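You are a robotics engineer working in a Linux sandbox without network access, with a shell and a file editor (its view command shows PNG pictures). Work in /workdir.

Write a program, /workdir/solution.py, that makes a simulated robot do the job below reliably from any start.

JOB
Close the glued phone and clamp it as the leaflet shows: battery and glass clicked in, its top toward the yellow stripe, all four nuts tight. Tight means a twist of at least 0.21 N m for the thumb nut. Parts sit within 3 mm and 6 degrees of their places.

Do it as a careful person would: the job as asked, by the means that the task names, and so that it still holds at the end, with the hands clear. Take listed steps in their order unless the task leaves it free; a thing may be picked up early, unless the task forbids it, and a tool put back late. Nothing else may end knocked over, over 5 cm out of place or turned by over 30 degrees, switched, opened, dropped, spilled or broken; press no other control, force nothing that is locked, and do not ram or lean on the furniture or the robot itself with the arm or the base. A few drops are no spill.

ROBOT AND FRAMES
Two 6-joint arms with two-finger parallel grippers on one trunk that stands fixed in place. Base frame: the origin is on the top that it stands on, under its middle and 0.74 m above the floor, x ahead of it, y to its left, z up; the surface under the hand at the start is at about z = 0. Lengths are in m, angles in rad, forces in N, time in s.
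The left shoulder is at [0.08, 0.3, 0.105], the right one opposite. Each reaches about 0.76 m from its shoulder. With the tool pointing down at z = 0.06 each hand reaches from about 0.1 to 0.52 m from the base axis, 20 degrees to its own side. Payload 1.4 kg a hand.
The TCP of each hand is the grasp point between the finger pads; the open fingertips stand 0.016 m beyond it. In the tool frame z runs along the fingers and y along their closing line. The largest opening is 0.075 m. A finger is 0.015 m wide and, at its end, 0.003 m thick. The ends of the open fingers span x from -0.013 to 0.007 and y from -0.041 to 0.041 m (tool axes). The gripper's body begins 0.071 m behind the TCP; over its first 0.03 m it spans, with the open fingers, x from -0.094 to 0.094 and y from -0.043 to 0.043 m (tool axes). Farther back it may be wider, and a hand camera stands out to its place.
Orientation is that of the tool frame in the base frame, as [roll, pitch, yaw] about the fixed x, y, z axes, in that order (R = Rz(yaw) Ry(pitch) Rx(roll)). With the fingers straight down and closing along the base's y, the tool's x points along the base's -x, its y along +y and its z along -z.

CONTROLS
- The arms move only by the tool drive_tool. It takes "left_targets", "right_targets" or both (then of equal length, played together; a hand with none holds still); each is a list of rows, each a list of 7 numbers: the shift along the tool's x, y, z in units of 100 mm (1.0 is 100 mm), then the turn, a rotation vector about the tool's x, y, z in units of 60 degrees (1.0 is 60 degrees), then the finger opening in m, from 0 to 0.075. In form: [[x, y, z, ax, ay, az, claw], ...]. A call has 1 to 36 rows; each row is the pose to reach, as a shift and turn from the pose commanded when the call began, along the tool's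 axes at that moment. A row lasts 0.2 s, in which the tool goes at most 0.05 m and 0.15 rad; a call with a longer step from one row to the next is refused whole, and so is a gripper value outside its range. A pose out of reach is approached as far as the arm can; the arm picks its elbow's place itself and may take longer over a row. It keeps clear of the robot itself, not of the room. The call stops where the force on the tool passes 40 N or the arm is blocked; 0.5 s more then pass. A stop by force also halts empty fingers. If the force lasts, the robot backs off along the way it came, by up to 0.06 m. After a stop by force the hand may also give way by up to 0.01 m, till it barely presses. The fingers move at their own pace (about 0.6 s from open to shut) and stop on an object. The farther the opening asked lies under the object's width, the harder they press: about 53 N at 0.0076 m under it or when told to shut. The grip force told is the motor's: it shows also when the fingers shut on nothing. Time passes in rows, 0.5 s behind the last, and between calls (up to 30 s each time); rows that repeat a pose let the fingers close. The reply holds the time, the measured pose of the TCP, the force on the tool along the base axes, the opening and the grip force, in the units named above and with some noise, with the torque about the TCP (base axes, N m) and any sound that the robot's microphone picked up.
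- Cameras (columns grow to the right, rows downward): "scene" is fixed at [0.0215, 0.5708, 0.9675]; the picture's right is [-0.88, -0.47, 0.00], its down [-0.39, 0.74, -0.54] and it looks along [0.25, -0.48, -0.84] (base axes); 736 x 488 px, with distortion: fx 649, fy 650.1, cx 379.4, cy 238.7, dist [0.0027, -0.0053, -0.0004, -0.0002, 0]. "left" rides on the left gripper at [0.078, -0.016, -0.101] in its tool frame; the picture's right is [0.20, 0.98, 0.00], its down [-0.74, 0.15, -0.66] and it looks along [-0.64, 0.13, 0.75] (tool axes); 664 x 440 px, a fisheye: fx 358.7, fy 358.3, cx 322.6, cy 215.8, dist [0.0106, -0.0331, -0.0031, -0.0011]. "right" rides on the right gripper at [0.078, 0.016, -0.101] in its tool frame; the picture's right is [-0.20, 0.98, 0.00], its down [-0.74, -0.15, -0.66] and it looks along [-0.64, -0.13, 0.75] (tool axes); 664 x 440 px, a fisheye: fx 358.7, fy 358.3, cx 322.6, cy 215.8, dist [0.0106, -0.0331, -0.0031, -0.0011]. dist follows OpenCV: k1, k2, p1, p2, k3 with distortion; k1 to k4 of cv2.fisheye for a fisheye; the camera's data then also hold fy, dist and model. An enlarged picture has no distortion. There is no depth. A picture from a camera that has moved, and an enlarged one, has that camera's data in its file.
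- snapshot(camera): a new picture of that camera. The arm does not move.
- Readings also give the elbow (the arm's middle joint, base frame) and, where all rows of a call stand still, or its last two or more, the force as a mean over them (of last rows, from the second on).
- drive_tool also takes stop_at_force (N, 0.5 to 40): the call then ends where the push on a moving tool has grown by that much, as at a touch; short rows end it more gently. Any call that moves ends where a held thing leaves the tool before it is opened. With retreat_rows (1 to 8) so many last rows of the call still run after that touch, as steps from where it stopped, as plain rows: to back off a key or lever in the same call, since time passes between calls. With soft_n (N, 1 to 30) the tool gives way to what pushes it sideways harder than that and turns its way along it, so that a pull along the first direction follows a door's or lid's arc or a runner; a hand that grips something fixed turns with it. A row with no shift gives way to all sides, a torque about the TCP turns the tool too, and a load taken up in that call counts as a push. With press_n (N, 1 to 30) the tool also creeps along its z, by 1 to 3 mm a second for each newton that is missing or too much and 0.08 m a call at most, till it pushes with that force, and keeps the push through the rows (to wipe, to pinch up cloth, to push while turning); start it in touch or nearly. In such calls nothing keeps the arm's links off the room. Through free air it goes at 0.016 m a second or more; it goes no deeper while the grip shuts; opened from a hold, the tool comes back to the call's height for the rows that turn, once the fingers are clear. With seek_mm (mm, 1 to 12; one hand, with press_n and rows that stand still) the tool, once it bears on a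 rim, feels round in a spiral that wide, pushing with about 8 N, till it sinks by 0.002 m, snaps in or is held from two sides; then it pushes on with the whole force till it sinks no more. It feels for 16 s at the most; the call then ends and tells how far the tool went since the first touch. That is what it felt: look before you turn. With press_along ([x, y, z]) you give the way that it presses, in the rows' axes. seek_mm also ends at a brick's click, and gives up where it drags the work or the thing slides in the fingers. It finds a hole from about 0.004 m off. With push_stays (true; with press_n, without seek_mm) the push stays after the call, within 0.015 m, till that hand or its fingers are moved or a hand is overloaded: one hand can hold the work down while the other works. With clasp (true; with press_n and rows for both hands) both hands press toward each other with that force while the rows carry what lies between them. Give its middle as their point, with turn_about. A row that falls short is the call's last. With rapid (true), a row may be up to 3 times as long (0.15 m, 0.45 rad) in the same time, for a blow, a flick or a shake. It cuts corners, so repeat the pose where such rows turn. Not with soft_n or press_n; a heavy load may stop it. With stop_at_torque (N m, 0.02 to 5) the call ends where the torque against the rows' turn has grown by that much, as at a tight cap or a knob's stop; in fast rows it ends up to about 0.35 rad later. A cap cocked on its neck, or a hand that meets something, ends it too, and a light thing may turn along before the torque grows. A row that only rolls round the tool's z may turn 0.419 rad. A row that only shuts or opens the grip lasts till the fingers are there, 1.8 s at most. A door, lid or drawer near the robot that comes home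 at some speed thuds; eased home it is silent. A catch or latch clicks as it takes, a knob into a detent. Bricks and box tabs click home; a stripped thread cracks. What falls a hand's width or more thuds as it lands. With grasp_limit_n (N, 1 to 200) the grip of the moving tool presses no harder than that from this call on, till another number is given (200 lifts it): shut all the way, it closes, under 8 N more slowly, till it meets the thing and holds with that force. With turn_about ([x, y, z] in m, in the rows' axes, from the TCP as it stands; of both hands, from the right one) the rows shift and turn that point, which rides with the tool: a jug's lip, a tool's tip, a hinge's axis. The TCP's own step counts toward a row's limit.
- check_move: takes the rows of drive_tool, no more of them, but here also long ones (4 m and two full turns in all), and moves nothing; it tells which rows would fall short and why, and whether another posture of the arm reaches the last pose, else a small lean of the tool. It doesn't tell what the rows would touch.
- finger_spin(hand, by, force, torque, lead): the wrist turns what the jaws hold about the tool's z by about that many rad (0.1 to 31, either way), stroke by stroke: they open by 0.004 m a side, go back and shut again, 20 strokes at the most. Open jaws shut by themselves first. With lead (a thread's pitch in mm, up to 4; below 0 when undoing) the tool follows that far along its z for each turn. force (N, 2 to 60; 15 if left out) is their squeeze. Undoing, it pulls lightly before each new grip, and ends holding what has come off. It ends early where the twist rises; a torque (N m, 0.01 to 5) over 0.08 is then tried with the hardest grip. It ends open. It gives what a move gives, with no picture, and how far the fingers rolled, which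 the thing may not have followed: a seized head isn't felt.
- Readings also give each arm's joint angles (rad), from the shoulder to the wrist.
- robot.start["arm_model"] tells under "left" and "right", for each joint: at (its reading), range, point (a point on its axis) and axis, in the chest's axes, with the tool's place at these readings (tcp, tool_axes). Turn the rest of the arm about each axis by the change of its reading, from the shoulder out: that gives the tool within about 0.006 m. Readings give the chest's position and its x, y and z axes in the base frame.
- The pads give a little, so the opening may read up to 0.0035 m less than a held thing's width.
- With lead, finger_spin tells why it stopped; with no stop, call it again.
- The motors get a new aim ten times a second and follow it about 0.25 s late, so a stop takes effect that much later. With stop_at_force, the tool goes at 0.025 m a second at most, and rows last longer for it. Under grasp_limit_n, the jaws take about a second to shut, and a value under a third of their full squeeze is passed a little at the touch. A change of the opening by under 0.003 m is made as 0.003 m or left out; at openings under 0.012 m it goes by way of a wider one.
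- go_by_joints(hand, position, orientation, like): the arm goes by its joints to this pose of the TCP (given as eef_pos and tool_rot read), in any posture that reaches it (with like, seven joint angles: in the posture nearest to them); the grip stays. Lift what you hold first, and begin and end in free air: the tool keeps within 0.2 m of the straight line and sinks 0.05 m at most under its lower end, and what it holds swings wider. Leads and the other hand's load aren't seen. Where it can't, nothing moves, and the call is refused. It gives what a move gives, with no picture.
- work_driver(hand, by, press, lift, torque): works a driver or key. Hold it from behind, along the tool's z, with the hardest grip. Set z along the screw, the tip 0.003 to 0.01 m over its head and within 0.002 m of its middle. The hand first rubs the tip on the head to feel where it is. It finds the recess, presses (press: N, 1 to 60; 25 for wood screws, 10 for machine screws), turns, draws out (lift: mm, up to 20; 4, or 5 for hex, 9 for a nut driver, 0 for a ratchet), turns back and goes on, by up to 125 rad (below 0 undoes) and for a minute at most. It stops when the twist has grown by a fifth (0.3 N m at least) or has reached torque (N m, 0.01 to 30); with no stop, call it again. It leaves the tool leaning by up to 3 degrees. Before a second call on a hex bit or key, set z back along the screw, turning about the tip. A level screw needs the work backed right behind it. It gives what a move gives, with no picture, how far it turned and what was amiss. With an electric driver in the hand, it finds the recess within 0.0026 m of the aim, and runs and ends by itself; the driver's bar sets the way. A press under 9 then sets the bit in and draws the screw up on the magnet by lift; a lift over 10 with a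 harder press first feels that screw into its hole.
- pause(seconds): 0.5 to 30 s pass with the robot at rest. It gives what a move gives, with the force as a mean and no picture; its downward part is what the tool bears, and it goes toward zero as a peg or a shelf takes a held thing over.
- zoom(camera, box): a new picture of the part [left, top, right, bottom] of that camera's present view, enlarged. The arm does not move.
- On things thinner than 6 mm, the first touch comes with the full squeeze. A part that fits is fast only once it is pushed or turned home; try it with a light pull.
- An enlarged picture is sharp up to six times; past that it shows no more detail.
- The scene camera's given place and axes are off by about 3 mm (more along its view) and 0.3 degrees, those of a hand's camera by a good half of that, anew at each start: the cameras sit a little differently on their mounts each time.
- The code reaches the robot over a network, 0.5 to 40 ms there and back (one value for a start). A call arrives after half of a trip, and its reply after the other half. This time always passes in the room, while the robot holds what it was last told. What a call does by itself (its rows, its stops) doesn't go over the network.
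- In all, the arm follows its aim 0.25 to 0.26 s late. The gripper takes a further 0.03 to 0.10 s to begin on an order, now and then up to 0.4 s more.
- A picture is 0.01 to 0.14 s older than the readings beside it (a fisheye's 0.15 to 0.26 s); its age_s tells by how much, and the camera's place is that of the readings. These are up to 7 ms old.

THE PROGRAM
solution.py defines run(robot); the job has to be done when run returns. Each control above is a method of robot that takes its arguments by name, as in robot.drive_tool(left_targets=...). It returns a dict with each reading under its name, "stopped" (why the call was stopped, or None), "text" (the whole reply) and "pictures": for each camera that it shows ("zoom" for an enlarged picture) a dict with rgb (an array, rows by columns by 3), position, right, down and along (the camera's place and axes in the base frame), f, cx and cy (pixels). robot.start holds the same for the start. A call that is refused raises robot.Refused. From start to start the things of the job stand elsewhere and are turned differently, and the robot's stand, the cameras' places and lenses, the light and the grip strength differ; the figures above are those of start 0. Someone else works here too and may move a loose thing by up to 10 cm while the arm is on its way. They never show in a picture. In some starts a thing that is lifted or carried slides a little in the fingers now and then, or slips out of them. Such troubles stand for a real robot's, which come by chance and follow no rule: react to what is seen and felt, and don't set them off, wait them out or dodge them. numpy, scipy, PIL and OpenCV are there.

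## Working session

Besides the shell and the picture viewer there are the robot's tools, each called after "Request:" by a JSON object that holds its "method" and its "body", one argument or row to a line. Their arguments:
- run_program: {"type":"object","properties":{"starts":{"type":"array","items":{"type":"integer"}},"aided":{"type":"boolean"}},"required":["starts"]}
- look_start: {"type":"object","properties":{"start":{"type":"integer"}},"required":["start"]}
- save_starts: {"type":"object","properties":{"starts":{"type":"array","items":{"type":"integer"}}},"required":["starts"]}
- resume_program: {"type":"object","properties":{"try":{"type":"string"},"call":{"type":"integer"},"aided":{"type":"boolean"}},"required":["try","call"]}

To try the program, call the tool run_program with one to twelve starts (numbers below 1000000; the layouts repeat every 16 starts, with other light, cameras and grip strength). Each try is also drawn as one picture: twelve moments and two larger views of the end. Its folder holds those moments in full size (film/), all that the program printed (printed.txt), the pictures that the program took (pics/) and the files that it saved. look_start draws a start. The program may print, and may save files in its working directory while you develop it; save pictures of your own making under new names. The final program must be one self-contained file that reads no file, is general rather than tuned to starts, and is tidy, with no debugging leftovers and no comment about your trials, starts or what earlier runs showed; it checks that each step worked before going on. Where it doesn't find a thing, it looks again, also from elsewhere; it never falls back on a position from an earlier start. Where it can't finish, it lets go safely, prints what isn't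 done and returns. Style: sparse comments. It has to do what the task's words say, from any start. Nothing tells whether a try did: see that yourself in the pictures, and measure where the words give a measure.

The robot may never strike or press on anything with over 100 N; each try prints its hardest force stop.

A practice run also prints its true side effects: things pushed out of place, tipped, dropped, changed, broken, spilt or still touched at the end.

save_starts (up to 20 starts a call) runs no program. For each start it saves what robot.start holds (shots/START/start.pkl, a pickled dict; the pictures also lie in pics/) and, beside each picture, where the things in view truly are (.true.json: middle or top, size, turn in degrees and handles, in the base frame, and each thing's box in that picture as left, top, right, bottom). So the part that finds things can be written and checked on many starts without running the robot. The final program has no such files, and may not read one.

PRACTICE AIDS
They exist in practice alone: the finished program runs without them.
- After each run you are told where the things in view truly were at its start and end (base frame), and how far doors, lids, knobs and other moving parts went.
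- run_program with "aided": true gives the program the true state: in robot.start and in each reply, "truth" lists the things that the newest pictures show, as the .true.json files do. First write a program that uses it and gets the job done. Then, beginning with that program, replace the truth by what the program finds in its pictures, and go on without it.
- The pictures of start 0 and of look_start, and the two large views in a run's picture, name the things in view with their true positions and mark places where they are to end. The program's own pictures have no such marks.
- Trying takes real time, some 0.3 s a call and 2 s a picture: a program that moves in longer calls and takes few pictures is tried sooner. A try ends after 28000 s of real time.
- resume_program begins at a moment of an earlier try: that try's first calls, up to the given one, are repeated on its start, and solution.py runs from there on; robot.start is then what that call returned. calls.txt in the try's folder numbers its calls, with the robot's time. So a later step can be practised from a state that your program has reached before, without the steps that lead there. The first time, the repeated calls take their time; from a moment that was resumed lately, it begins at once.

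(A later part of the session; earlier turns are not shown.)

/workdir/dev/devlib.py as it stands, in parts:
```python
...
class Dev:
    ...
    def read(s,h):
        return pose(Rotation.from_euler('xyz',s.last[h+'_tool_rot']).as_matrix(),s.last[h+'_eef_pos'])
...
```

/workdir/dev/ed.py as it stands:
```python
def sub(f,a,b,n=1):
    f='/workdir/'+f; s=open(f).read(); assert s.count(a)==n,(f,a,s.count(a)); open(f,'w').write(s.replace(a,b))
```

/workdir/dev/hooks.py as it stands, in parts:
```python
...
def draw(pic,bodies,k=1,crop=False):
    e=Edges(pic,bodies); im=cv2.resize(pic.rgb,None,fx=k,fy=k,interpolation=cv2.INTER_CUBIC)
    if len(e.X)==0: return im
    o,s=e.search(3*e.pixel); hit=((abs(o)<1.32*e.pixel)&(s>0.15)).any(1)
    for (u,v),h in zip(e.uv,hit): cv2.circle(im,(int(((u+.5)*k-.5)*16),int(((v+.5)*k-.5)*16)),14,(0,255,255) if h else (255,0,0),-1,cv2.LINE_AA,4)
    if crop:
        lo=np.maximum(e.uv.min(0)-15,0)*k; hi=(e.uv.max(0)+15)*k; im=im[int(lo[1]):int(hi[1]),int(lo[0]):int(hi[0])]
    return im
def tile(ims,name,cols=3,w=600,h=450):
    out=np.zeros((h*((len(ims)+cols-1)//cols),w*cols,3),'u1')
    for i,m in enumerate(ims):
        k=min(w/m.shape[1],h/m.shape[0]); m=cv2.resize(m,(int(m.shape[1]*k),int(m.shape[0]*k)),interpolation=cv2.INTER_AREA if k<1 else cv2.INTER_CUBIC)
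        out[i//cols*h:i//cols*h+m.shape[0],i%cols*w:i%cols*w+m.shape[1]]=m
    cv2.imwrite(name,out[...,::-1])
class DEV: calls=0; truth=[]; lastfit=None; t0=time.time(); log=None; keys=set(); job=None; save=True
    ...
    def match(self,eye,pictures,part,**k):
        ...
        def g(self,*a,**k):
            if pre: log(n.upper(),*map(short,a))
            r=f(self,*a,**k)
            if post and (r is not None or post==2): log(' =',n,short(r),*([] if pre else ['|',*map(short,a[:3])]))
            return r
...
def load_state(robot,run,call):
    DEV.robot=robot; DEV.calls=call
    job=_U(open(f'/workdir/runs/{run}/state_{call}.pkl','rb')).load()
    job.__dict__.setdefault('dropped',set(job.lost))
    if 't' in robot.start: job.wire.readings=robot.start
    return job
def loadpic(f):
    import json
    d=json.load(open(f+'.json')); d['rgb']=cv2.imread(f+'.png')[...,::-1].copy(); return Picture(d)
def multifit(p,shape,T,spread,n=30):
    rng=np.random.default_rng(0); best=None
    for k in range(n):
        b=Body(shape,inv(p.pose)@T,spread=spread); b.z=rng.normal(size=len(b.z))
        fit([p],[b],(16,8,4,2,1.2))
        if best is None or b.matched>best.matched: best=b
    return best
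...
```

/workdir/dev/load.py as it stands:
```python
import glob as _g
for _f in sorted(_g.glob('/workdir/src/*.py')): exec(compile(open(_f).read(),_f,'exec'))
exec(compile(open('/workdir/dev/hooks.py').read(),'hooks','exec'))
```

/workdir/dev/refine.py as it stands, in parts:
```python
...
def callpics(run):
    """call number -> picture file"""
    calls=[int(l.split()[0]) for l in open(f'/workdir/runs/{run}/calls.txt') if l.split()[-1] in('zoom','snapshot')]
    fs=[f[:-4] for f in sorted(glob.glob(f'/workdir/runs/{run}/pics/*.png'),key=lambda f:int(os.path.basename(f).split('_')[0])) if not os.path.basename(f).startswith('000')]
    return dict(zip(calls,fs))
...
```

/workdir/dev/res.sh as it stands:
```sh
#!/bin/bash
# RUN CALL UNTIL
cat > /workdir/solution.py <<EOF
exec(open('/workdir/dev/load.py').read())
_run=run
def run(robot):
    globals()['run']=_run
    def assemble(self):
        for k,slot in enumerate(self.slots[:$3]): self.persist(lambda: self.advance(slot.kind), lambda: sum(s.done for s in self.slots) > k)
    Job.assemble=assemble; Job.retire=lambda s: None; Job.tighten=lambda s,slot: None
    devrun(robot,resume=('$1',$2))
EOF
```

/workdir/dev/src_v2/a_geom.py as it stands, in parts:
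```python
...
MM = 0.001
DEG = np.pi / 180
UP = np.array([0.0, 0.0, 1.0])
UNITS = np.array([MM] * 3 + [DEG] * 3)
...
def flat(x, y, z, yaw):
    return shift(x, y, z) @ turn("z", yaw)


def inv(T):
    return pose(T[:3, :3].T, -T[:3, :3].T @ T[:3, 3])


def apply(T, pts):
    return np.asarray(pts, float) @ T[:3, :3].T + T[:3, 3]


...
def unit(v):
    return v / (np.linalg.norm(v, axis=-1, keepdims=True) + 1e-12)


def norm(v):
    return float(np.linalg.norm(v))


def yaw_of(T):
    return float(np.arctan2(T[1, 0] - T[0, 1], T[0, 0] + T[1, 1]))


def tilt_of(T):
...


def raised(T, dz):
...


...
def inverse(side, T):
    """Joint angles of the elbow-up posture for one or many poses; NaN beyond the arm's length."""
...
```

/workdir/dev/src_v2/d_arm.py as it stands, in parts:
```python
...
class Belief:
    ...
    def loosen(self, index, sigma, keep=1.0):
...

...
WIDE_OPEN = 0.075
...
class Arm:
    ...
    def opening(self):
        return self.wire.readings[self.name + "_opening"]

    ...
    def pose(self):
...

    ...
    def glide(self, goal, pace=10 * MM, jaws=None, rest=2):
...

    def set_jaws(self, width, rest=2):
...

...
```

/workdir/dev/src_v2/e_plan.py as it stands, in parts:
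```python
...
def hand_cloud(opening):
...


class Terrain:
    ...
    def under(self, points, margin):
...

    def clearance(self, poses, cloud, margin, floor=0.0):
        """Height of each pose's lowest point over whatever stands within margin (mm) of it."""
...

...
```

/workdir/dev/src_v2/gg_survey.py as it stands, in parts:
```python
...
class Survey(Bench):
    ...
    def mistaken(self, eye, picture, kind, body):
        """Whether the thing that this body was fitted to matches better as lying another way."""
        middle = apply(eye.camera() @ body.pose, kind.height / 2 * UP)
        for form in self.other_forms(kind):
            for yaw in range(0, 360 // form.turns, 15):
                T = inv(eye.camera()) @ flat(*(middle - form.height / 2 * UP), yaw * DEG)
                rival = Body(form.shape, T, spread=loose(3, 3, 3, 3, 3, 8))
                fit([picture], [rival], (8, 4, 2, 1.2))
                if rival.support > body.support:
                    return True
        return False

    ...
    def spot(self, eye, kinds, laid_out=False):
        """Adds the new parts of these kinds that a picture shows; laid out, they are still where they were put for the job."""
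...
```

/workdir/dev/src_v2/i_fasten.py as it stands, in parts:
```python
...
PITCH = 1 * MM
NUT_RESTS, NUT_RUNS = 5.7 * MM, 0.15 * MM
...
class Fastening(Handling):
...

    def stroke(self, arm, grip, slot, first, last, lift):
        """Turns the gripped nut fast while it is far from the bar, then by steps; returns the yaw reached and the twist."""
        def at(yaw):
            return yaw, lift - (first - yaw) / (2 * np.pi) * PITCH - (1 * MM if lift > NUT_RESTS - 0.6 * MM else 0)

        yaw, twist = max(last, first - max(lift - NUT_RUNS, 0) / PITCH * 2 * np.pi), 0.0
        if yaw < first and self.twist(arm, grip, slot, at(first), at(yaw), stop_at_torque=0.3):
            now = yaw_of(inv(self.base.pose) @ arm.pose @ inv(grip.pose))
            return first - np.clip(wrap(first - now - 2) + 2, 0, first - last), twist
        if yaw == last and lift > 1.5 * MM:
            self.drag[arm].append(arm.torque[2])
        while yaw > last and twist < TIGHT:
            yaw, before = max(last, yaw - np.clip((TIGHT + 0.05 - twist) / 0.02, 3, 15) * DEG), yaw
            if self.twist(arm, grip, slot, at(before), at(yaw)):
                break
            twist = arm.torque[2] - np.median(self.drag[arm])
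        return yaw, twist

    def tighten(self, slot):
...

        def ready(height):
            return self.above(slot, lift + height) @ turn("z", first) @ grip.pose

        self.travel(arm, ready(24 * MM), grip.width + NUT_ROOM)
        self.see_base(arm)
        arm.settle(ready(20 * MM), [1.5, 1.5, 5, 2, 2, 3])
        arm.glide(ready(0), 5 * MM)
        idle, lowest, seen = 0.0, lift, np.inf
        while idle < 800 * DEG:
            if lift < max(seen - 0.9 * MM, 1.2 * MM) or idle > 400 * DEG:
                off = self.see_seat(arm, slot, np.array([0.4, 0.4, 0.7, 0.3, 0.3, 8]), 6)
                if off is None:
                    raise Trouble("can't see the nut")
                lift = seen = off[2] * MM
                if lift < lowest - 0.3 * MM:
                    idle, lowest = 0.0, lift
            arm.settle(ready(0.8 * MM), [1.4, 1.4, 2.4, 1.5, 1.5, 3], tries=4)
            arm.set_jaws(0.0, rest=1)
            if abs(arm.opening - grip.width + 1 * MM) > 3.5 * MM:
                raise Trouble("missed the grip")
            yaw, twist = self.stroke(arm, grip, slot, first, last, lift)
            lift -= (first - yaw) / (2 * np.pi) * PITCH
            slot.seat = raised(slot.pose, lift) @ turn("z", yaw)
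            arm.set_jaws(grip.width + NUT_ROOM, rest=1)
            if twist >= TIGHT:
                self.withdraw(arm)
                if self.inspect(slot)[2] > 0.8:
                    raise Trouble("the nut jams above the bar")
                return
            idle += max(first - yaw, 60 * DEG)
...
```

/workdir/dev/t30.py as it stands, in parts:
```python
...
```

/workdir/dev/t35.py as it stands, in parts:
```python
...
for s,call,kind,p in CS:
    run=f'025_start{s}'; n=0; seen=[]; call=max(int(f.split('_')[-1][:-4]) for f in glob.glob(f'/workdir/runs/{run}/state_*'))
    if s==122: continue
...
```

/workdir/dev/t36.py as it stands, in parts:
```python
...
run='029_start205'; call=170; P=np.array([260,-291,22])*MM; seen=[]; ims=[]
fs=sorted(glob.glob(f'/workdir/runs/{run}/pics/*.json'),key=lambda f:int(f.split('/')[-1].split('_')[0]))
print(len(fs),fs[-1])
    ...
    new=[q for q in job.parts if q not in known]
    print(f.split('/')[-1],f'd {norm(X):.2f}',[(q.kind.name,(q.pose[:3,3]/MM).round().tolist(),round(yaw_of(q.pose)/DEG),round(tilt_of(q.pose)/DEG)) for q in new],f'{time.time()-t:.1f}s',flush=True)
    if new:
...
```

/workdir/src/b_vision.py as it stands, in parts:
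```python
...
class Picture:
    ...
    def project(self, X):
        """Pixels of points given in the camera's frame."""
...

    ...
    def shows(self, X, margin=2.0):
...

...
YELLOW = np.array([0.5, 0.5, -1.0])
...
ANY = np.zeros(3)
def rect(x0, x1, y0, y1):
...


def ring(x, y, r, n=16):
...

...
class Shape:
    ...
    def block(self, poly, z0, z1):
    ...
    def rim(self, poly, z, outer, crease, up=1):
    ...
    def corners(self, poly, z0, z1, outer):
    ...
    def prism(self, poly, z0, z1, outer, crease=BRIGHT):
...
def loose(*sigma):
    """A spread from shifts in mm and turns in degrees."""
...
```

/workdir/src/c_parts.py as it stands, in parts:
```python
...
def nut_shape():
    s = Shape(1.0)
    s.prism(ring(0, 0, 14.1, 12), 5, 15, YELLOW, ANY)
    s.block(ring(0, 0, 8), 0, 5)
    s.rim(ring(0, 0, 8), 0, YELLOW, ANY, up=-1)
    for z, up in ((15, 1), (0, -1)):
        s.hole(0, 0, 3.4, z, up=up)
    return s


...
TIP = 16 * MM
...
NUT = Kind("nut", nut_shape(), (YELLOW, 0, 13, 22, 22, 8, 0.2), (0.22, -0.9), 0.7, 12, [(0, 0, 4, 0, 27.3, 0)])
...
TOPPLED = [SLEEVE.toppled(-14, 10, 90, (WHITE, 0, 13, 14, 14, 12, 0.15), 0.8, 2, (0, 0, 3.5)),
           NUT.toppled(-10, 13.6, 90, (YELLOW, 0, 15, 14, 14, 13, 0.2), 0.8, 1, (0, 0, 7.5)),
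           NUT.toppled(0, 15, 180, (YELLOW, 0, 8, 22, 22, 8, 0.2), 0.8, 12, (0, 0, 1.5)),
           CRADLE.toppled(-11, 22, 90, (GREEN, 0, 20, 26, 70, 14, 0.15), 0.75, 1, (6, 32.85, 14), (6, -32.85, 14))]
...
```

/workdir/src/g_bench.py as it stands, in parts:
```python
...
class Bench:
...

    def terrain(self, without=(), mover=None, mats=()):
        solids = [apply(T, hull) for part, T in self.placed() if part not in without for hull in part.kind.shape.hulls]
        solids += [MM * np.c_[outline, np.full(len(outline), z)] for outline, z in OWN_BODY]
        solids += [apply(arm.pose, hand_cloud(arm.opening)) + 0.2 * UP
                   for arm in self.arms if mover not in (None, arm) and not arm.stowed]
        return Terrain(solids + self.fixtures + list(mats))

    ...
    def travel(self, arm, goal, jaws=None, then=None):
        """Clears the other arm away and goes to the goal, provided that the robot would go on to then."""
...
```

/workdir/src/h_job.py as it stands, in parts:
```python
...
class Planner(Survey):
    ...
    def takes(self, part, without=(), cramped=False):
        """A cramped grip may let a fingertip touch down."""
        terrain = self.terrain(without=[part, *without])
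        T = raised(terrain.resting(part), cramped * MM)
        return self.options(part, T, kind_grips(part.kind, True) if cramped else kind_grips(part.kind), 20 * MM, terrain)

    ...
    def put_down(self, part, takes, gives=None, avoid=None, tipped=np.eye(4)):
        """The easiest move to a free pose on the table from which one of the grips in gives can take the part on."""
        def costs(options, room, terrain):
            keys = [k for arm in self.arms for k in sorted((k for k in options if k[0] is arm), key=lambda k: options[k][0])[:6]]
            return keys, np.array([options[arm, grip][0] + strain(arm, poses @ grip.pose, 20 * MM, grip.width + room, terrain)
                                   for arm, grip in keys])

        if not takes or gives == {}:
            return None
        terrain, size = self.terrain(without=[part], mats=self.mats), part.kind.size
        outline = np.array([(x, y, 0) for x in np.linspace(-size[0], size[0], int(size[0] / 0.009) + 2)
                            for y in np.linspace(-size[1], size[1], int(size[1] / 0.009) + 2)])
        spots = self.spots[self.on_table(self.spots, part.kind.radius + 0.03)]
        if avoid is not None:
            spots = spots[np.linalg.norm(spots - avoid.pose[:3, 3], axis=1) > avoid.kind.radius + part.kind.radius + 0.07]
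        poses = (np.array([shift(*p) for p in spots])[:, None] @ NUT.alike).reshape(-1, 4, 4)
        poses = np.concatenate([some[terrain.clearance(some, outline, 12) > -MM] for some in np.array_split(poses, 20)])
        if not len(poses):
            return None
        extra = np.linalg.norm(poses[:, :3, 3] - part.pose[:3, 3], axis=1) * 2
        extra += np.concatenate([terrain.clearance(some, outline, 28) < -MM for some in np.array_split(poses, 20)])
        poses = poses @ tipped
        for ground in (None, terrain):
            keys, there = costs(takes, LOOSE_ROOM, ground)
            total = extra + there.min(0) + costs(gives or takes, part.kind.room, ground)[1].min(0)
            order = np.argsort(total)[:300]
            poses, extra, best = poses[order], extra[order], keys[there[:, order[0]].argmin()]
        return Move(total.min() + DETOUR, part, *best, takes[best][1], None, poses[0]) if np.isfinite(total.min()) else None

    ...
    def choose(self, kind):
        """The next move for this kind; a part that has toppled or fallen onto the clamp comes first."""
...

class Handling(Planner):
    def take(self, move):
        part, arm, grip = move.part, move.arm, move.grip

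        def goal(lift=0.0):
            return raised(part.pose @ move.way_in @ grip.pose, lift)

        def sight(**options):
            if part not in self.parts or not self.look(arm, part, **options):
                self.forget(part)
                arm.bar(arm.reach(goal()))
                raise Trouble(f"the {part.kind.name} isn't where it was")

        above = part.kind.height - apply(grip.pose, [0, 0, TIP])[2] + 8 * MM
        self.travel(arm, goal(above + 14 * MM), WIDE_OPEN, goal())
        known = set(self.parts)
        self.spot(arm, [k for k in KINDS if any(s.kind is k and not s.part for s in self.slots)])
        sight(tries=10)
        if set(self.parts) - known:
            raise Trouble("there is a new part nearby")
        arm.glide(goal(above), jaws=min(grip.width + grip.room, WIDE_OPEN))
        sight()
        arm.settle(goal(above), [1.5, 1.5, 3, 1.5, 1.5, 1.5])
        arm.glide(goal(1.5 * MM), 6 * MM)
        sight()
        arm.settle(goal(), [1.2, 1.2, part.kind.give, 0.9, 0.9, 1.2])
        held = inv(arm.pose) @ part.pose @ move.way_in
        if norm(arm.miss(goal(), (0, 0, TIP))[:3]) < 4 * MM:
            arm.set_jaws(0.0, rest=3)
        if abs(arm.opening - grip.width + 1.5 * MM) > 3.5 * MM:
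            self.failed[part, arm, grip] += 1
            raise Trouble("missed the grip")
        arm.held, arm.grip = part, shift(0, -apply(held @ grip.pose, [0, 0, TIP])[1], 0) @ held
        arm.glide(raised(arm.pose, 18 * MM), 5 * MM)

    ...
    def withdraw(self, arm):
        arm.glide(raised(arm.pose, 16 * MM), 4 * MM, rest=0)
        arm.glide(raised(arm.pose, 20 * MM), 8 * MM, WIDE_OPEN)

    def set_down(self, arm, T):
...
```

View /tmp/a.png

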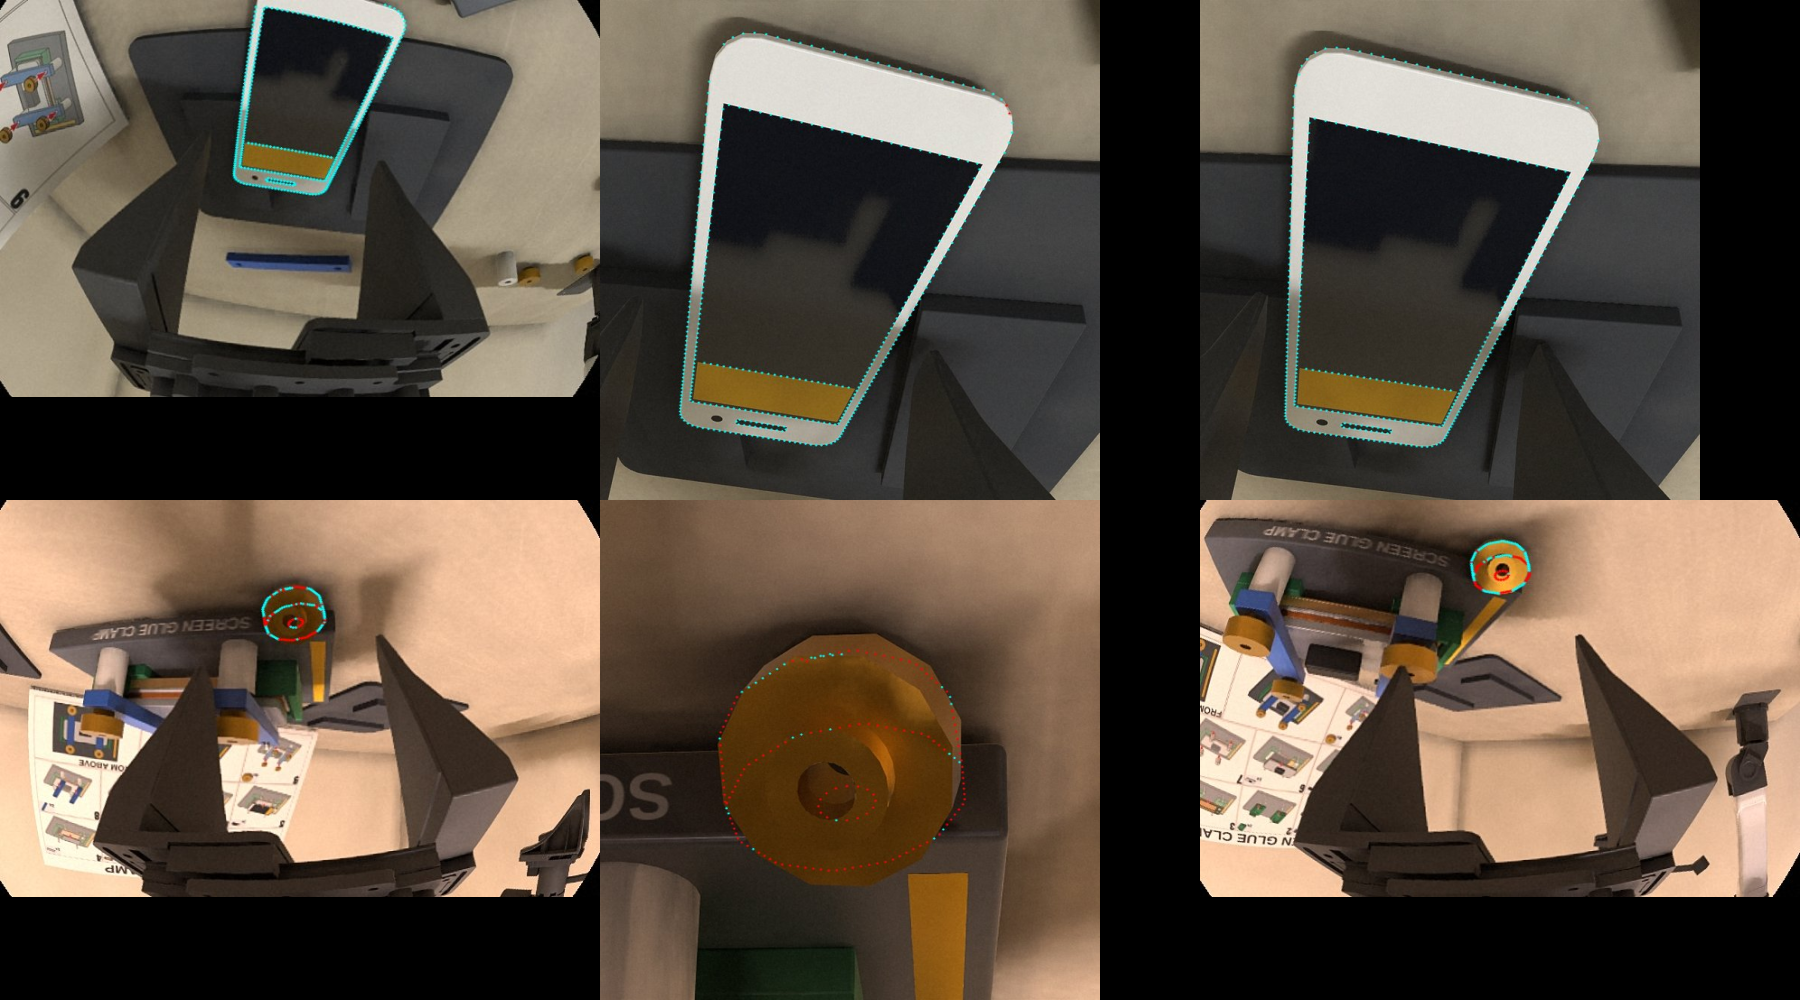

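```bash
cd /workdir; ls runs/031_start219 | grep -E "state_2[12]"; cat > /tmp/t.py <<'EOF'
exec(open('/workdir/dev/load.py').read())
class R: start={}
job=load_state(R(),'031_start219',2256)
m=job.choose(NUT); g=m.grip; part=m.part
above=part.kind.height-apply(g.pose,[0,0,TIP])[2]+8*MM
T=raised(part.pose@m.way_in@g.pose,above+14*MM); print(m.arm.name,g.tilt/DEG,T[:3,3]/MM)
ter=job.terrain()
for w in (WIDE_OPEN,g.width+g.room):
    c=hand_cloud(w); print(w,ter.clearance(T,c,2)/MM); P=apply(T,c); d=P[:,2]-ter.under(P,2); print(c[d.argmin()]/MM,P[d.argmin()]/MM)
EOF
python3 /tmp/t.py; sed -n 210,321p src/d_arm.py; grep -n "class Part" -A28 src/*.py
```

```text
state_2187.pkl
state_2256.pkl
state_2262.pkl
state_2275.pkl
right 35.0 [ 275.37 -168.11   55.3 ]
0.075 -25.549384376365676
[  7.  -37.5  16. ] [ 313.21 -179.92   43.45]
0.034300000000000004 13.728244365477392
[ 7.   17.15 16.  ] [ 262.56 -160.9    35.73]

    def allows(self, way, jaws):
        some = np.linspace(0, len(way) - 1, min(len(way), 36)).round().astype(int)
        return "fall short" not in self.order("check_move", [(way[k], jaws) for k in some])["text"]

    def stay(self):
        """After a row has fallen short the commanded pose isn't known; this makes it the measured one."""
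        r = self.wire.readings
        self.bar(self.link)
        self.wire.call("go_by_joints", hand=self.name, position=r[self.name + "_eef_pos"],
                       orientation=r[self.name + "_tool_rot"], like=r[self.name + "_joint angles"])

    def send(self, aims, jaws=None, **options):
        """Plays joint aims as rows; returns why the robot stopped, if it did."""
        jaws = np.broadcast_to(self.jaws if jaws is None else jaws, len(aims))
        rows, last, q = [], self.command, inverse(self.name, self.command)
        for aim, width in zip(aims, jaws):
            d = unstep(inv(last) @ forward(self.name, aim))
            n = int(max(norm(d[:3]) / 0.045, norm(d[3:]) / 0.146) / (3 if options.get("rapid") else 1)) + 1
            rows += [(q + (aim - q) * k / n, width) for k in range(1, n + 1)]
            last, q = forward(self.name, aim), aim
        while rows:
            count = len(rows) if len(rows) <= 36 else min(36, len(rows) - 4)
            batch, rows = rows[:count], rows[count:]
            reply = self.order("drive_tool", batch, **options)
            short = "out of reach" in reply["text"]
            stopped = reply["stopped"] or short and "out of reach"
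            self.jaws = batch[-1][1]
            self.command = self.reading if stopped else forward(self.name, batch[-1][0])
            self.note([] if stopped else [q for q, _ in batch])
            if short:
                self.stay()
            if stopped:
                return stopped
        return None

    def aims(self, way):
        """Joint aims that run ahead of a way by the friction's lag; idle joints keep their aim."""
        lead = np.clip((inverse(self.name, self.command) - self.link) / (PLAY + LAG), -1, 1)
        aims = []
        for a, b in zip([self.link, *way], way):
            lead = np.clip(lead + (b - a) / (0.08 * DEG), -1, 1)
            aims.append(np.clip(b + lead * (PLAY + LAG), Q_LOW, Q_HIGH))
        return aims

    def attempt(self, way, jaws=None, rest=2, **options):
        if np.isnan(way).any():
            raise Trouble("out of reach")
        aims = self.aims(way)
        return self.send(aims + aims[-1:] * rest, jaws, **options)

    def follow(self, way, jaws=None, rest=2):
        stopped = self.attempt(way, jaws, rest)
        if stopped:
            raise Trouble(stopped)

    def reach(self, T):
        """Joint angles for this pose, leaning the tool about its tip as little as the joints demand."""
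        tip = apply(T, [0, 0, TIP])
        axis = unit(np.cross(tip - ROOT[self.name], UP))
        leans = DEG * np.r_[np.arange(0, 10, 0.25), np.arange(10, 60), -np.arange(0.25, 10, 0.25), -np.arange(10, 40)]
        poses = np.tile(shift(*tip), (len(leans), 1, 1))
        poses[:, :3, :3] = Rotation.from_rotvec(np.outer(leans, axis)).as_matrix() @ T[:3, :3]
        q = self.joints(poses @ shift(0, 0, -TIP))
        return q[np.argmax(np.minimum(leeway(q), 1.2 * DEG) - 0.001 * np.abs(leans))]

    def line(self, goal, pace=10 * MM):
        start = self.pose
        d = unstep(inv(start) @ goal)
        n = int(max(norm(d[:3]) / pace, norm(d[3:]) / 0.12)) + 1
        return [self.reach(blend(start, goal, k / n)) for k in range(1, n + 1)]

    def loaded(self, q, force):
        """The joint aim that makes the fingertips push with this force when they are held at q."""
        return q + jacobian(self.name, q, (0, 0, TIP))[:3].T @ force / STIFFNESS

    def glide(self, goal, pace=10 * MM, jaws=None, rest=2):
        self.follow(self.line(goal, pace), jaws, rest)

    def set_jaws(self, width, rest=2):
        stopped = self.send([inverse(self.name, self.command)] * (1 + rest), width)
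        if stopped:
            raise Trouble(stopped)

    def miss(self, goal, point):
        now = self.pose
        return np.r_[apply(goal, point) - apply(now, point), rotvec(goal @ inv(now))]

    def settle(self, goal, tolerance, point=(0, 0, TIP), tries=8):
        """Nudges as few joints as will do till a point of the tool is within tolerance (mm, degrees; base axes)."""
        tolerance, boost = UNITS * tolerance, np.zeros(6)
        leaning = self.model(self.reach(goal), self.x)
        goal = shift(*(apply(goal, point) - apply(leaning, point))) @ leaning
        for done in range(tries):
            miss = self.miss(goal, point) / tolerance
            if np.abs(miss).max() < 1:
                return done
            J = jacobian(self.name, self.link, point) / tolerance[:, None]
            best = (np.inf, None, None)
            for joints in JOINT_SETS:
                dq = np.linalg.lstsq(J[:, joints], miss, rcond=None)[0]
                cost = norm(miss - J[:, joints] @ dq) ** 2 + norm(J[:, joints] * JITTER[joints]) ** 2
                best = min(best, (cost, joints, dq), key=lambda b: b[0])
            _, joints, dq = best
            aim, before = inverse(self.name, self.command), self.link
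            aim[joints] = before[joints] + dq + np.sign(dq) * (PLAY + LAG + boost)[joints]
            stopped = self.send([np.clip(aim, Q_LOW, Q_HIGH)] * 3)
            if stopped:
                raise Trouble(stopped)
            stuck = (self.link - before)[joints] / dq < 0.35
            boost[joints] = np.where(stuck, boost[joints] + 0.1 * DEG, 0)
        return tries
src/d_arm.py:71:class Part:
src/d_arm.py-72-    def __init__(self, belief, kind, T, sigma):
src/d_arm.py-73-        self.belief, self.kind, self.pose = belief, kind, T
src/d_arm.py-74-        self.index = belief.add(UNITS * sigma)
src/d_arm.py-75-        self.slot, self.moves = None, 0
src/d_arm.py-76-
src/d_arm.py-77-    def put(self, T, sigma):
src/d_arm.py-78-        self.pose = T
src/d_arm.py-79-        self.belief.loosen(self.index, UNITS * sigma, keep=0.0)
src/d_arm.py-80-
src/d_arm.py-81-    def absorb(self, dx):
src/d_arm.py-82-        self.pose = self.pose @ step(dx)
src/d_arm.py-83-
src/d_arm.py-84-
src/d_arm.py-85-# ---------------------------------------------------------------- an arm
src/d_arm.py-86-
src/d_arm.py-87-PLAY = DEG * np.array([0.2, 0.1, 0.1, 0.15, 0.17, 0.12])
src/d_arm.py-88-LAG = DEG * np.array([0.2, 0.4, 0.42, 0.35, 0.35, 0.3])
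src/d_arm.py-89-JITTER = DEG * np.array([0.09, 0.15, 0.17, 0.14, 0.12, 0.14])
src/d_arm.py-90-WANDER = 0.15 * DEG
src/d_arm.py-91-STIFFNESS = np.array([80, 80, 80, 10, 10, 10])
src/d_arm.py-92-Q_MID = np.array([0.0, 0.5, 1.5, 1.2, 0.0, 0.0])
src/d_arm.py-93-JOINT_SETS = [np.flatnonzero([k >> j & 1 for j in range(6)]) for k in range(1, 64)]
src/d_arm.py-94-WIDE_OPEN = 0.075
src/d_arm.py-95-
src/d_arm.py-96-
src/d_arm.py-97-class Wire:
src/d_arm.py-98-    """The line to the robot; keeps its newest readings."""
src/d_arm.py-99-
```

```bash
cd /workdir; cat > /tmp/e1.py <<'EOF'
exec(open('dev/ed.py').read())
sub('src/c_parts.py','''    s.prism(ring(0, 0, 14.1, 12), 5, 15, YELLOW, ANY)
    s.block(ring(0, 0, 8), 0, 5)
    s.rim(ring(0, 0, 8), 0, YELLOW, ANY, up=-1)
    for z, up in ((15, 1), (0, -1)):
''','''    head, boss = ring(0, 0, 14.1, 12), ring(0, 0, 7.1)
    s.block(head, 5, 15)
    s.block(boss, 0, 5)
    s.corners(head, 5, 15, YELLOW)
    for outline, z, up in ((head, 15, 1), (head, 5, -1), (boss, 0, -1)):
        s.rim(outline, z, YELLOW, ANY, up)
    for z, up in ((15, 1), (0, -1)):
''')
sub('src/d_arm.py','''        self.slot, self.moves = None, 0
''','''        self.slot, self.moves, self.snags = None, 0, []
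''')
sub('src/d_arm.py','''        self.pose = T
        self.belief.loosen(self.index, UNITS * sigma, keep=0.0)
''','''        self.pose, self.snags = T, []
        self.belief.loosen(self.index, UNITS * sigma, keep=0.0)
''')
sub('src/h_job.py','''        """A cramped grip may let a fingertip touch down."""
        terrain = self.terrain(without=[part, *without])
''','''        """A cramped grip may let a fingertip touch down. Places where the fingers snagged are shunned from the second time on."""
        terrain = self.terrain(without=[part, *without], more=part.snags if len(part.snags) > 2 else ())
''')
sub('src/h_job.py','self.terrain(without=[part], mats=self.mats)','self.terrain(without=[part], more=self.mats)')
sub('src/g_bench.py','def terrain(self, without=(), mover=None, mats=()):','def terrain(self, without=(), mover=None, more=()):')
sub('src/g_bench.py','solids + self.fixtures + list(mats)','solids + self.fixtures + list(more)')
sub('src/h_job.py','''class Handling(Planner):
    def take(self, move):
''','''class Handling(Planner):
    def widest(self, T, least):
        """The full opening if the fingers have room for it at this pose."""
        return WIDE_OPEN if self.terrain().clearance(T, hand_cloud(WIDE_OPEN), 5) > MM else least

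    def take(self, move):
''')
sub('src/h_job.py','''        self.travel(arm, goal(above + 14 * MM), WIDE_OPEN, goal())
''','''        jaws = min(grip.width + grip.room, WIDE_OPEN)
        self.travel(arm, goal(above + 14 * MM), self.widest(goal(above + 14 * MM), jaws), goal())
''')
sub('src/h_job.py','''        arm.glide(goal(above), jaws=min(grip.width + grip.room, WIDE_OPEN))
''','''        arm.glide(goal(above), jaws=jaws)
''')
sub('src/h_job.py','''            arm.set_jaws(0.0, rest=3)
        if abs''','''            arm.set_jaws(0.0, rest=3)
        else:
            part.snags += [apply(arm.pose, [0, y, TIP]) + MM * np.c_[rect(-3, 3, -3, 3), [0] * 4] for y in (-jaws / 2, jaws / 2)]
        if abs''')
sub('src/h_job.py','''        arm.glide(raised(arm.pose, 20 * MM), 8 * MM, WIDE_OPEN)
''','''        clear = raised(arm.pose, 20 * MM)
        arm.glide(clear, 8 * MM, self.widest(clear, arm.jaws))
''')
sub('src/i_fasten.py','''    def stroke(self, arm, grip, slot, first, last, lift):
        """Turns the gripped nut fast while it is far from the bar, then by steps; returns the yaw reached and the twist."""''','''    def stroke(self, arm, grip, slot, first, last, lift, free):
        """Turns the gripped nut fast while it is free to sink, then by steps; returns the yaw reached and the twist."""''')
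sub('src/i_fasten.py','max(last, first - max(lift - NUT_RUNS, 0) / PITCH * 2 * np.pi), 0.0','max(last, first - free / PITCH * 2 * np.pi), 0.0')
sub('src/i_fasten.py','''        idle, lowest, seen = 0.0, lift, np.inf
''','''        idle, lowest, seen, yaw = 0.0, lift, np.inf, last
''')
sub('src/i_fasten.py','''            yaw, twist = self.stroke(arm, grip, slot, first, last, lift)
''','''            free = max(lift - NUT_RUNS, 0) if yaw < last + DEG else 0.0
            yaw, twist = self.stroke(arm, grip, slot, first, last, lift, free)
''')
sub('dev/hooks.py','''    job.__dict__.setdefault('dropped',set(job.lost))
''','''    job.__dict__.setdefault('dropped',set(job.lost))
    for p in job.parts+[job.probe]*bool(job.probe): p.__dict__.setdefault('snags',[])
''')
EOF
python3 /tmp/e1.py; grep -n "mats=" src/*.py; awk 'length>132{print FILENAME": "FNR": "length}' src/*.py
cat > dev/t38.py <<'EOF'
import sys,glob,json
exec(open('/workdir/dev/load.py').read())
class R: start={}
ims=[]
for run,call,P,lo,hi in [('031_start216',749,(323,4,8),749,860),('031_start214',1053,(441,274,16),1000,1500),('031_start214',1053,(317,300,14),1520,1790),('031_start219',1796+10,(276,-163,14),1800,2200)]:
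    P=np.array(P)*MM; seen=[]; n=0
    calls=[l.split() for l in open(f'/workdir/runs/{run}/calls.txt')]
    st=sorted(int(f.split('_')[-1][:-4]) for f in glob.glob(f'/workdir/runs/{run}/state_*'))
    fs=sorted(glob.glob(f'/workdir/runs/{run}/pics/*.json'),key=lambda f:int(f.split('/')[-1].split('_')[0]))
    t0=float(calls[lo][1]); t1=float(calls[hi][1])
    for f in fs:
        name=f.split('_')[-1][:-5]
        if name not in('left','right'): continue
        d=json.load(open(f)); 
        k=int(f.split('/')[-1].split('_')[0])
        d['rgb']=np.zeros((440,664,3),'u1'); pic=Picture(d); X=apply(inv(pic.pose),P)
        if not(lo*1.1<k<hi*1.25) or any(norm(pic.pose-o)<0.1 for o in seen): continue
        if not(pic.shows(X,30) and norm(X)<.36 and pic.pose[2,3]>.17): continue
        seen.append(pic.pose)
        job=load_state(R(),run,min(s for s in st if s>=lo)); arm=job.arms[name=='right']; pic=loadpic(f[:-5]); job.dropped={NUT}; job.parts=[q for q in job.parts if q.slot or q.kind.upright is not NUT or norm((q.pose[:3,3]-P)[:2])>.02]
        job.missing=lambda:[NUT]
        arm.link=inverse(name,pic.pose@inv(arm.mount)); arm.held=None; job.wire.readings[name+'_opening']=.075
        job.wire.picture=lambda c,box=None: pic; job.wire.pause=lambda:None; job.look=lambda *a,**k: True
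        known=set(job.parts); t=time.time(); job.spot(arm,[NUT])
        new=[q for q in job.parts if q not in known]
        print(run,f.split('/')[-1],f'd {norm(X):.2f}',[(TOPPLED.index(q.kind) if q.kind in TOPPLED else 'up',(q.pose[:3,3]/MM).round().tolist(),round(yaw_of(q.pose)/DEG),round(tilt_of(q.pose)/DEG)) for q in new],f'{time.time()-t:.1f}s',flush=True)
        u,v=pic.project(X).astype(int); im=pic.rgb
        for q in new:
            B,_=job.match(arm,[pic],q); im=draw(pic,[B[q]],4); u,v=u*4,v*4; break
        r=40*im.shape[0]//440; ims.append(im[max(v-r,0):v+r,max(u-r,0):u+r]); n+=1
        if n>=6: break
tile(ims,'/tmp/a.png',6,250,250)
EOF
python3 dev/t38.py
```

```text
031_start216 829_left.json d 0.30 [('up', [324.0, 5.0, -3.0], 22, 1)] 9.4s
031_start216 885_right.json d 0.30 [('up', [322.0, 2.0, -4.0], 8, 2)] 5.6s
031_start216 915_right.json d 0.30 [('up', [332.0, -56.0, -1.0], 3, 1), (2, [324.0, 2.0, -2.0], -2, 1)] 9.4s
031_start216 940_right.json d 0.27 [] 1.7s
031_start216 947_right.json d 0.26 [] 2.9s
031_start216 973_right.json d 0.25 [] 6.8s
031_start214 1114_left.json d 0.29 [] 6.8s
031_start214 1120_left.json d 0.29 [] 5.4s
031_start214 1124_left.json d 0.29 [(1, [441.0, 273.0, 4.0], 1, 5)] 6.4s
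031_start214 1255_left.json d 0.35 [('up', [322.0, 97.0, 59.0], 1, 0)] 2.6s
031_start214 1343_left.json d 0.31 [] 1.1s
031_start214 1589_left.json d 0.35 [('up', [322.0, 93.0, 52.0], 4, 1), (1, [318.0, 298.0, 1.0], 59, 3)] 6.6s
031_start214 1827_left.json d 0.30 [(1, [319.0, 302.0, 1.0], 60, 4)] 4.4s
031_start214 1833_left.json d 0.30 [(1, [319.0, 301.0, 2.0], 61, 2)] 1.5s
031_start214 1838_left.json d 0.29 [(1, [317.0, 301.0, 2.0], 61, 7)] 1.9s
031_start214 1844_left.json d 0.18 [(1, [315.0, 300.0, 3.0], 60, 6)] 0.7s
031_start214 1865_left.json d 0.30 [(1, [308.0, 300.0, 2.0], 62, 2)] 3.4s
031_start214 1871_left.json d 0.30 [(1, [308.0, 301.0, 0.0], 64, 3)] 0.7s
031_start219 1981_right.json d 0.29 [] 10.7s
031_start219 1991_right.json d 0.29 [] 8.6s
031_start219 1995_right.json d 0.32 [] 8.2s
031_start219 2003_right.json d 0.29 [('up', [283.0, -158.0, 2.0], 18, 12)] 8.2s
031_start219 2035_right.json d 0.29 [] 8.8s
031_start219 2108_left.json d 0.27 [] 7.1s
```

View /tmp/a.png

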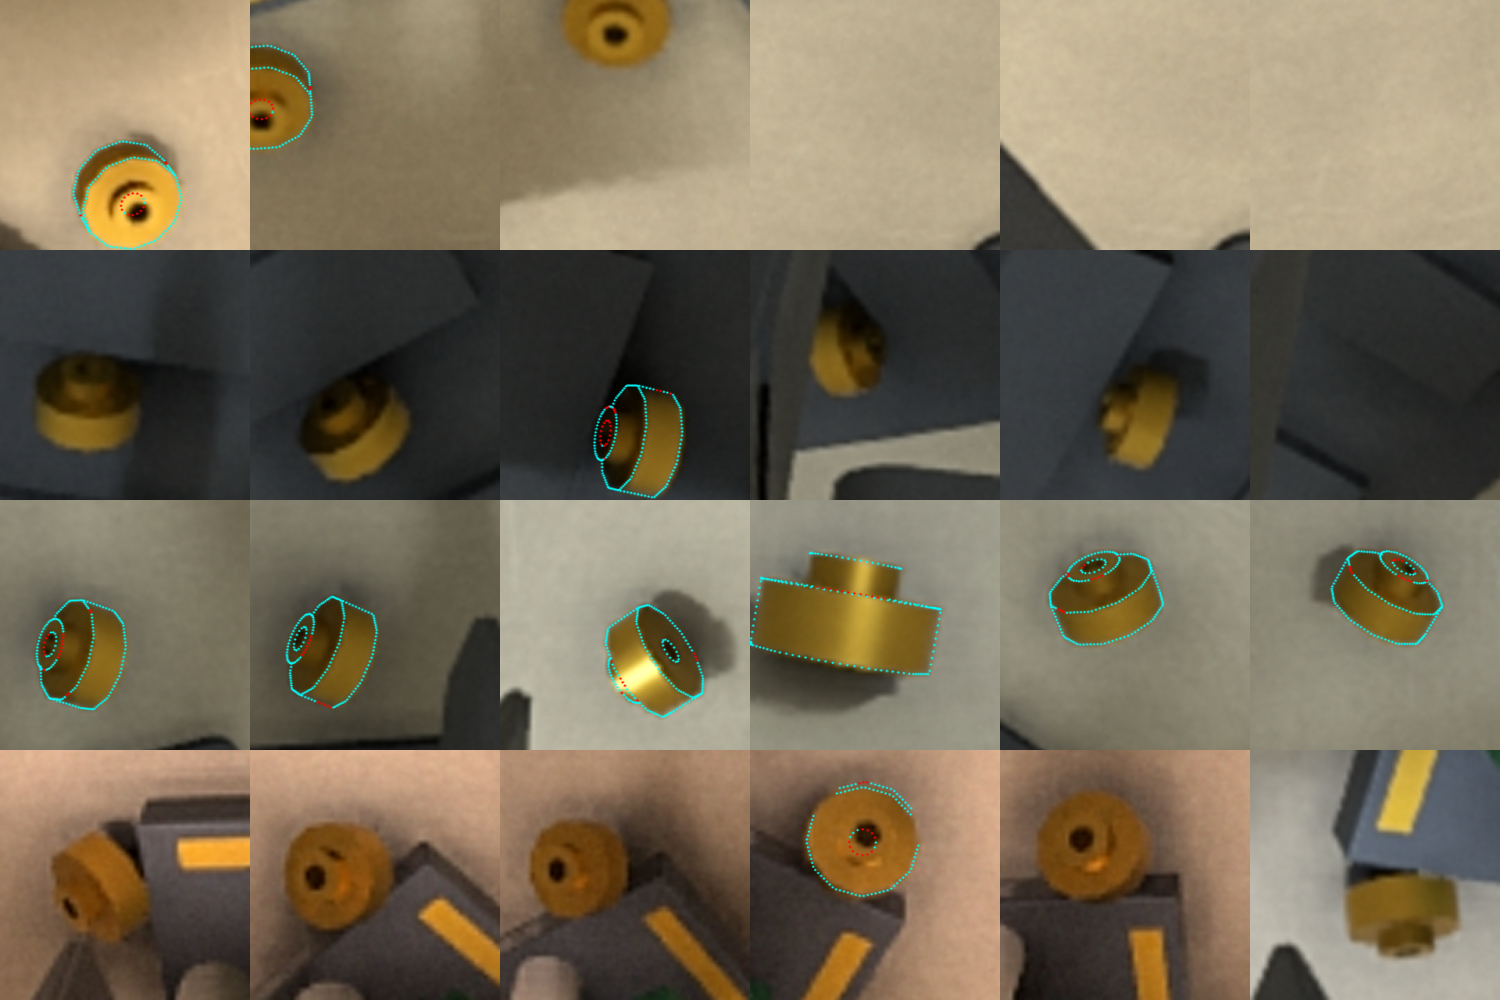

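```bash
cd /workdir; cat > dev/t39.py <<'EOF'
import sys,glob,json
exec(open('/workdir/dev/load.py').read())
for run,P,lo,hi,tag in [('031_start216',(323,4,8),800,940,'INVERTED'),('031_start216',(368,-94,8),0,860,'up'),('031_start216',(332,-56,8),900,940,'up'),('031_start219',(211,118,8),0,1500,'up'),('031_start217',(242,-133,8),0,1500,'up'),('031_start220',(179,218,8),0,1500,'up')]:
    P=np.array(P)*MM; n=0
    for f in sorted(glob.glob(f'/workdir/runs/{run}/pics/*zoom*.json'),key=lambda f:int(f.split('/')[-1].split('_')[0])):
        k=int(f.split('/')[-1].split('_')[0]); d=json.load(open(f)); d['rgb']=np.zeros((664,664,3),'u1'); pic=Picture(d); X=apply(inv(pic.pose),P)
        if not(lo<k<hi) or norm(X[:2])>.03 or not 0<X[2]<.4: continue
        pic=loadpic(f[:-5]); out=[]
        for K in (NUT,TOPPLED[2]):
            b=multifit(pic,K.shape,flat(*P[:2],0,0),loose(8,8,6,3,3,10),40); out.append(f'sup {b.support:.2f} m {b.matched:.0f} c {b.count:.0f} merit {1.5*b.matched-.5*b.count:.0f}')
        print(tag,k,f'd {norm(X):.2f} elev {np.degrees(np.arcsin(-unit(P-pic.pose[:3,3])[2])):.0f}','| UP',out[0],'| INV',out[1],flush=True); n+=1
        if n>=(12 if tag!='up' else 4): break
EOF
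python3 dev/t39.py
```

```text
INVERTED 868 d 0.16 elev 60 | UP sup 0.16 m 21 c 136 merit -36 | INV sup 0.87 m 161 c 185 merit 149
INVERTED 870 d 0.14 elev 56 | UP sup 0.16 m 21 c 134 merit -35 | INV sup 0.94 m 172 c 182 merit 167
INVERTED 916 d 0.30 elev 56 | UP sup 0.00 m 0 c 0 merit 0 | INV sup 0.30 m 11 c 38 merit -2
INVERTED 927 d 0.14 elev 55 | UP sup 0.15 m 21 c 134 merit -36 | INV sup 0.91 m 167 c 182 merit 159
up 839 d 0.16 elev 63 | UP sup 1.00 m 134 c 135 merit 134 | INV sup 0.68 m 126 c 185 merit 96
up 842 d 0.14 elev 59 | UP sup 0.96 m 129 c 133 merit 126 | INV sup 0.70 m 128 c 182 merit 101
up 341 d 0.33 elev 49 | UP sup 0.00 m 0 c 0 merit 0 | INV sup 0.00 m 0 c 0 merit 0
up 1233 d 0.16 elev 56 | UP sup 0.89 m 109 c 123 merit 103 | INV sup 0.67 m 123 c 184 merit 92
up 1236 d 0.15 elev 54 | UP sup 0.82 m 110 c 134 merit 98 | INV sup 0.65 m 118 c 183 merit 86
up 1258 d 0.33 elev 49 | UP sup 0.99 m 131 c 133 merit 130 | INV sup 0.71 m 128 c 181 merit 102
up 1042 d 0.17 elev 62 | UP sup 0.92 m 98 c 107 merit 94 | INV sup 0.64 m 119 c 186 merit 85
up 1044 d 0.16 elev 61 | UP sup 0.95 m 102 c 106 merit 99 | INV sup 0.65 m 121 c 185 merit 89
up 1047 d 0.14 elev 56 | UP sup 1.00 m 105 c 105 merit 105 | INV sup 0.69 m 126 c 182 merit 98
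up 1319 d 0.16 elev 35 | UP sup 0.94 m 116 c 124 merit 113 | INV sup 0.66 m 102 c 154 merit 76
up 1321 d 0.15 elev 31 | UP sup 0.98 m 128 c 131 merit 127 | INV sup 0.69 m 99 c 144 merit 77
```

```bash
cd /workdir; cat > /tmp/e1.py <<'EOF'
exec(open('dev/ed.py').read())
sub('src/gg_survey.py','if rival.support > body.support:','if 2 * rival.matched - rival.count > 2 * body.matched - body.count:')
EOF
python3 /tmp/e1.py; python3 dev/t38.py 2>&1 | head -4 | cut -c1-200; python3 dev/t35.py 2>&1 | cut -c1-160 | head -50
```

```text
031_start216 829_left.json d 0.30 [(2, [324.0, 3.0, -0.0], 1, 1)] 9.8s
031_start216 885_right.json d 0.30 [(2, [324.0, 2.0, -1.0], 0, 1)] 5.8s
031_start216 915_right.json d 0.30 [('up', [332.0, -56.0, -1.0], 3, 1), (2, [324.0, 2.0, -2.0], -2, 1)] 9.7s
031_start216 940_right.json d 0.27 [] 1.8s
120 667_left.json d 0.23 [('sleeve', '', [213.0, -194.0, 2.0], 2)] 1.4s
120 844_left.json d 0.32 [('toppled sleeve', 0, [211.0, 106.0, 6.0], 6)] 2.2s
120 871_left.json d 0.28 [('toppled sleeve', 0, [203.0, 102.0, 3.0], 0)] 2.7s
120 875_left.json d 0.27 [('toppled sleeve', 0, [207.0, 103.0, 2.0], 1)] 2.5s
120 879_left.json d 0.27 [('toppled sleeve', 0, [210.0, 104.0, 3.0], 3)] 2.6s
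120 969_left.json d 0.31 [('toppled sleeve', 0, [208.0, 107.0, 5.0], 9)] 3.0s
120 973_left.json d 0.28 [('toppled sleeve', 0, [207.0, 103.0, 7.0], 2)] 3.1s
120 1064_left.json d 0.35 [('toppled sleeve', 0, [210.0, 108.0, 6.0], 2)] 2.0s
120 1148_left.json d 0.31 [('toppled sleeve', 0, [208.0, 102.0, 1.0], 2)] 2.7s
120 1189_left.json d 0.27 [('toppled sleeve', 0, [210.0, 102.0, 2.0], 1)] 0.6s
120 1420_right.json d 0.31 [('toppled sleeve', 0, [209.0, 105.0, 4.0], 2)] 1.4s
115 956_right.json d 0.34 [('nut', '', [276.0, -330.0, -0.0], 1)] 0.9s
115 1022_right.json d 0.29 [('toppled nut', 1, [248.0, -68.0, 2.0], 6)] 1.0s
115 1080_right.json d 0.28 [('toppled nut', 1, [250.0, -66.0, 0.0], 4)] 1.1s
115 1100_left.json d 0.36 [] 1.7s
```

```bash
cd /workdir; bash dev/res.sh 031_start223 423 5; ls runs/031_start223/state_423.pkl runs/031_start216/state_749.pkl
```

```text
runs/031_start223/state_423.pkl
ls: cannot access 'runs/031_start216/state_749.pkl': No such file or directory
```

Request:
{"method": "resume_program", "body": {
  "try": "031_start223",
  "call": 423,
  "aided": true
}}

```text
start 223: the program ran to its end; ended at 587 s after 124 calls; force stops 0; side effects: none; picture: runs/032_start223/film.png
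truly, at the start (base frame, m): clamp base middle [0.403, -0.057, 0.03], turned 126.0 degrees; end cradle middle [0.157, -0.073, 0.011], turned 156.0 degrees; end cradle middle [0.236, -0.338, 0.011], turned 110.0 degrees; stop sleeve middle [0.232, 0.143, 0.014], turned 34.0 degrees; stop sleeve middle [0.271, 0.275, 0.014], turned 48.0 degrees; stop sleeve middle [0.244, -0.021, 0.014], turned -174.0 degrees; stop sleeve middle [0.221, -0.155, 0.014], turned -110.0 degrees; clamp bar middle [0.487, 0.33, 0.005], turned 104.0 degrees; clamp bar middle [0.258, -0.52, 0.005], turned 55.0 degrees; glued phone middle [0.413, 0.165, 0.016], turned -90.0 degrees; pressure pad middle [0.438, -0.458, 0.013], turned -20.0 degrees; thumb nut middle [0.151, 0.272, 0.008], turned -46.0 degrees; thumb nut middle [0.22, 0.305, 0.008], turned -147.0 degrees; thumb nut middle [0.323, -0.403, 0.008], turned 144.0 degrees; thumb nut middle [0.265, -0.223, 0.008], turned 104.0 degrees; slim battery pack middle [0.359, -0.276, 0.014], turned -90.0 degrees
truly, at the end (base frame, m): clamp base middle [0.403, -0.057, 0.03], turned 126.0 degrees; end cradle middle [0.373, -0.016, 0.027], turned 126.0 degrees; end cradle middle [0.433, -0.098, 0.027], turned -54.0 degrees; stop sleeve middle [0.232, 0.143, 0.014], turned 34.0 degrees; stop sleeve middle [0.271, 0.275, 0.014], turned 48.0 degrees; stop sleeve middle [0.244, -0.021, 0.014], turned -174.0 degrees; stop sleeve middle [0.221, -0.155, 0.014], turned -110.0 degrees; clamp bar middle [0.487, 0.33, 0.005], turned 104.0 degrees; clamp bar middle [0.258, -0.52, 0.005], turned 55.0 degrees; glued phone middle [0.402, -0.057, 0.028], turned 126.0 degrees; pressure pad middle [0.438, -0.458, 0.013], turned -20.0 degrees; thumb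 nut middle [0.151, 0.272, 0.008], turned -46.0 degrees; thumb nut middle [0.22, 0.305, 0.008], turned -147.0 degrees; thumb nut middle [0.323, -0.403, 0.008], turned 144.0 degrees; thumb nut middle [0.265, -0.223, 0.008], turned 104.0 degrees; front glass middle [0.402, -0.057, 0.032], turned 126.0 degrees
```

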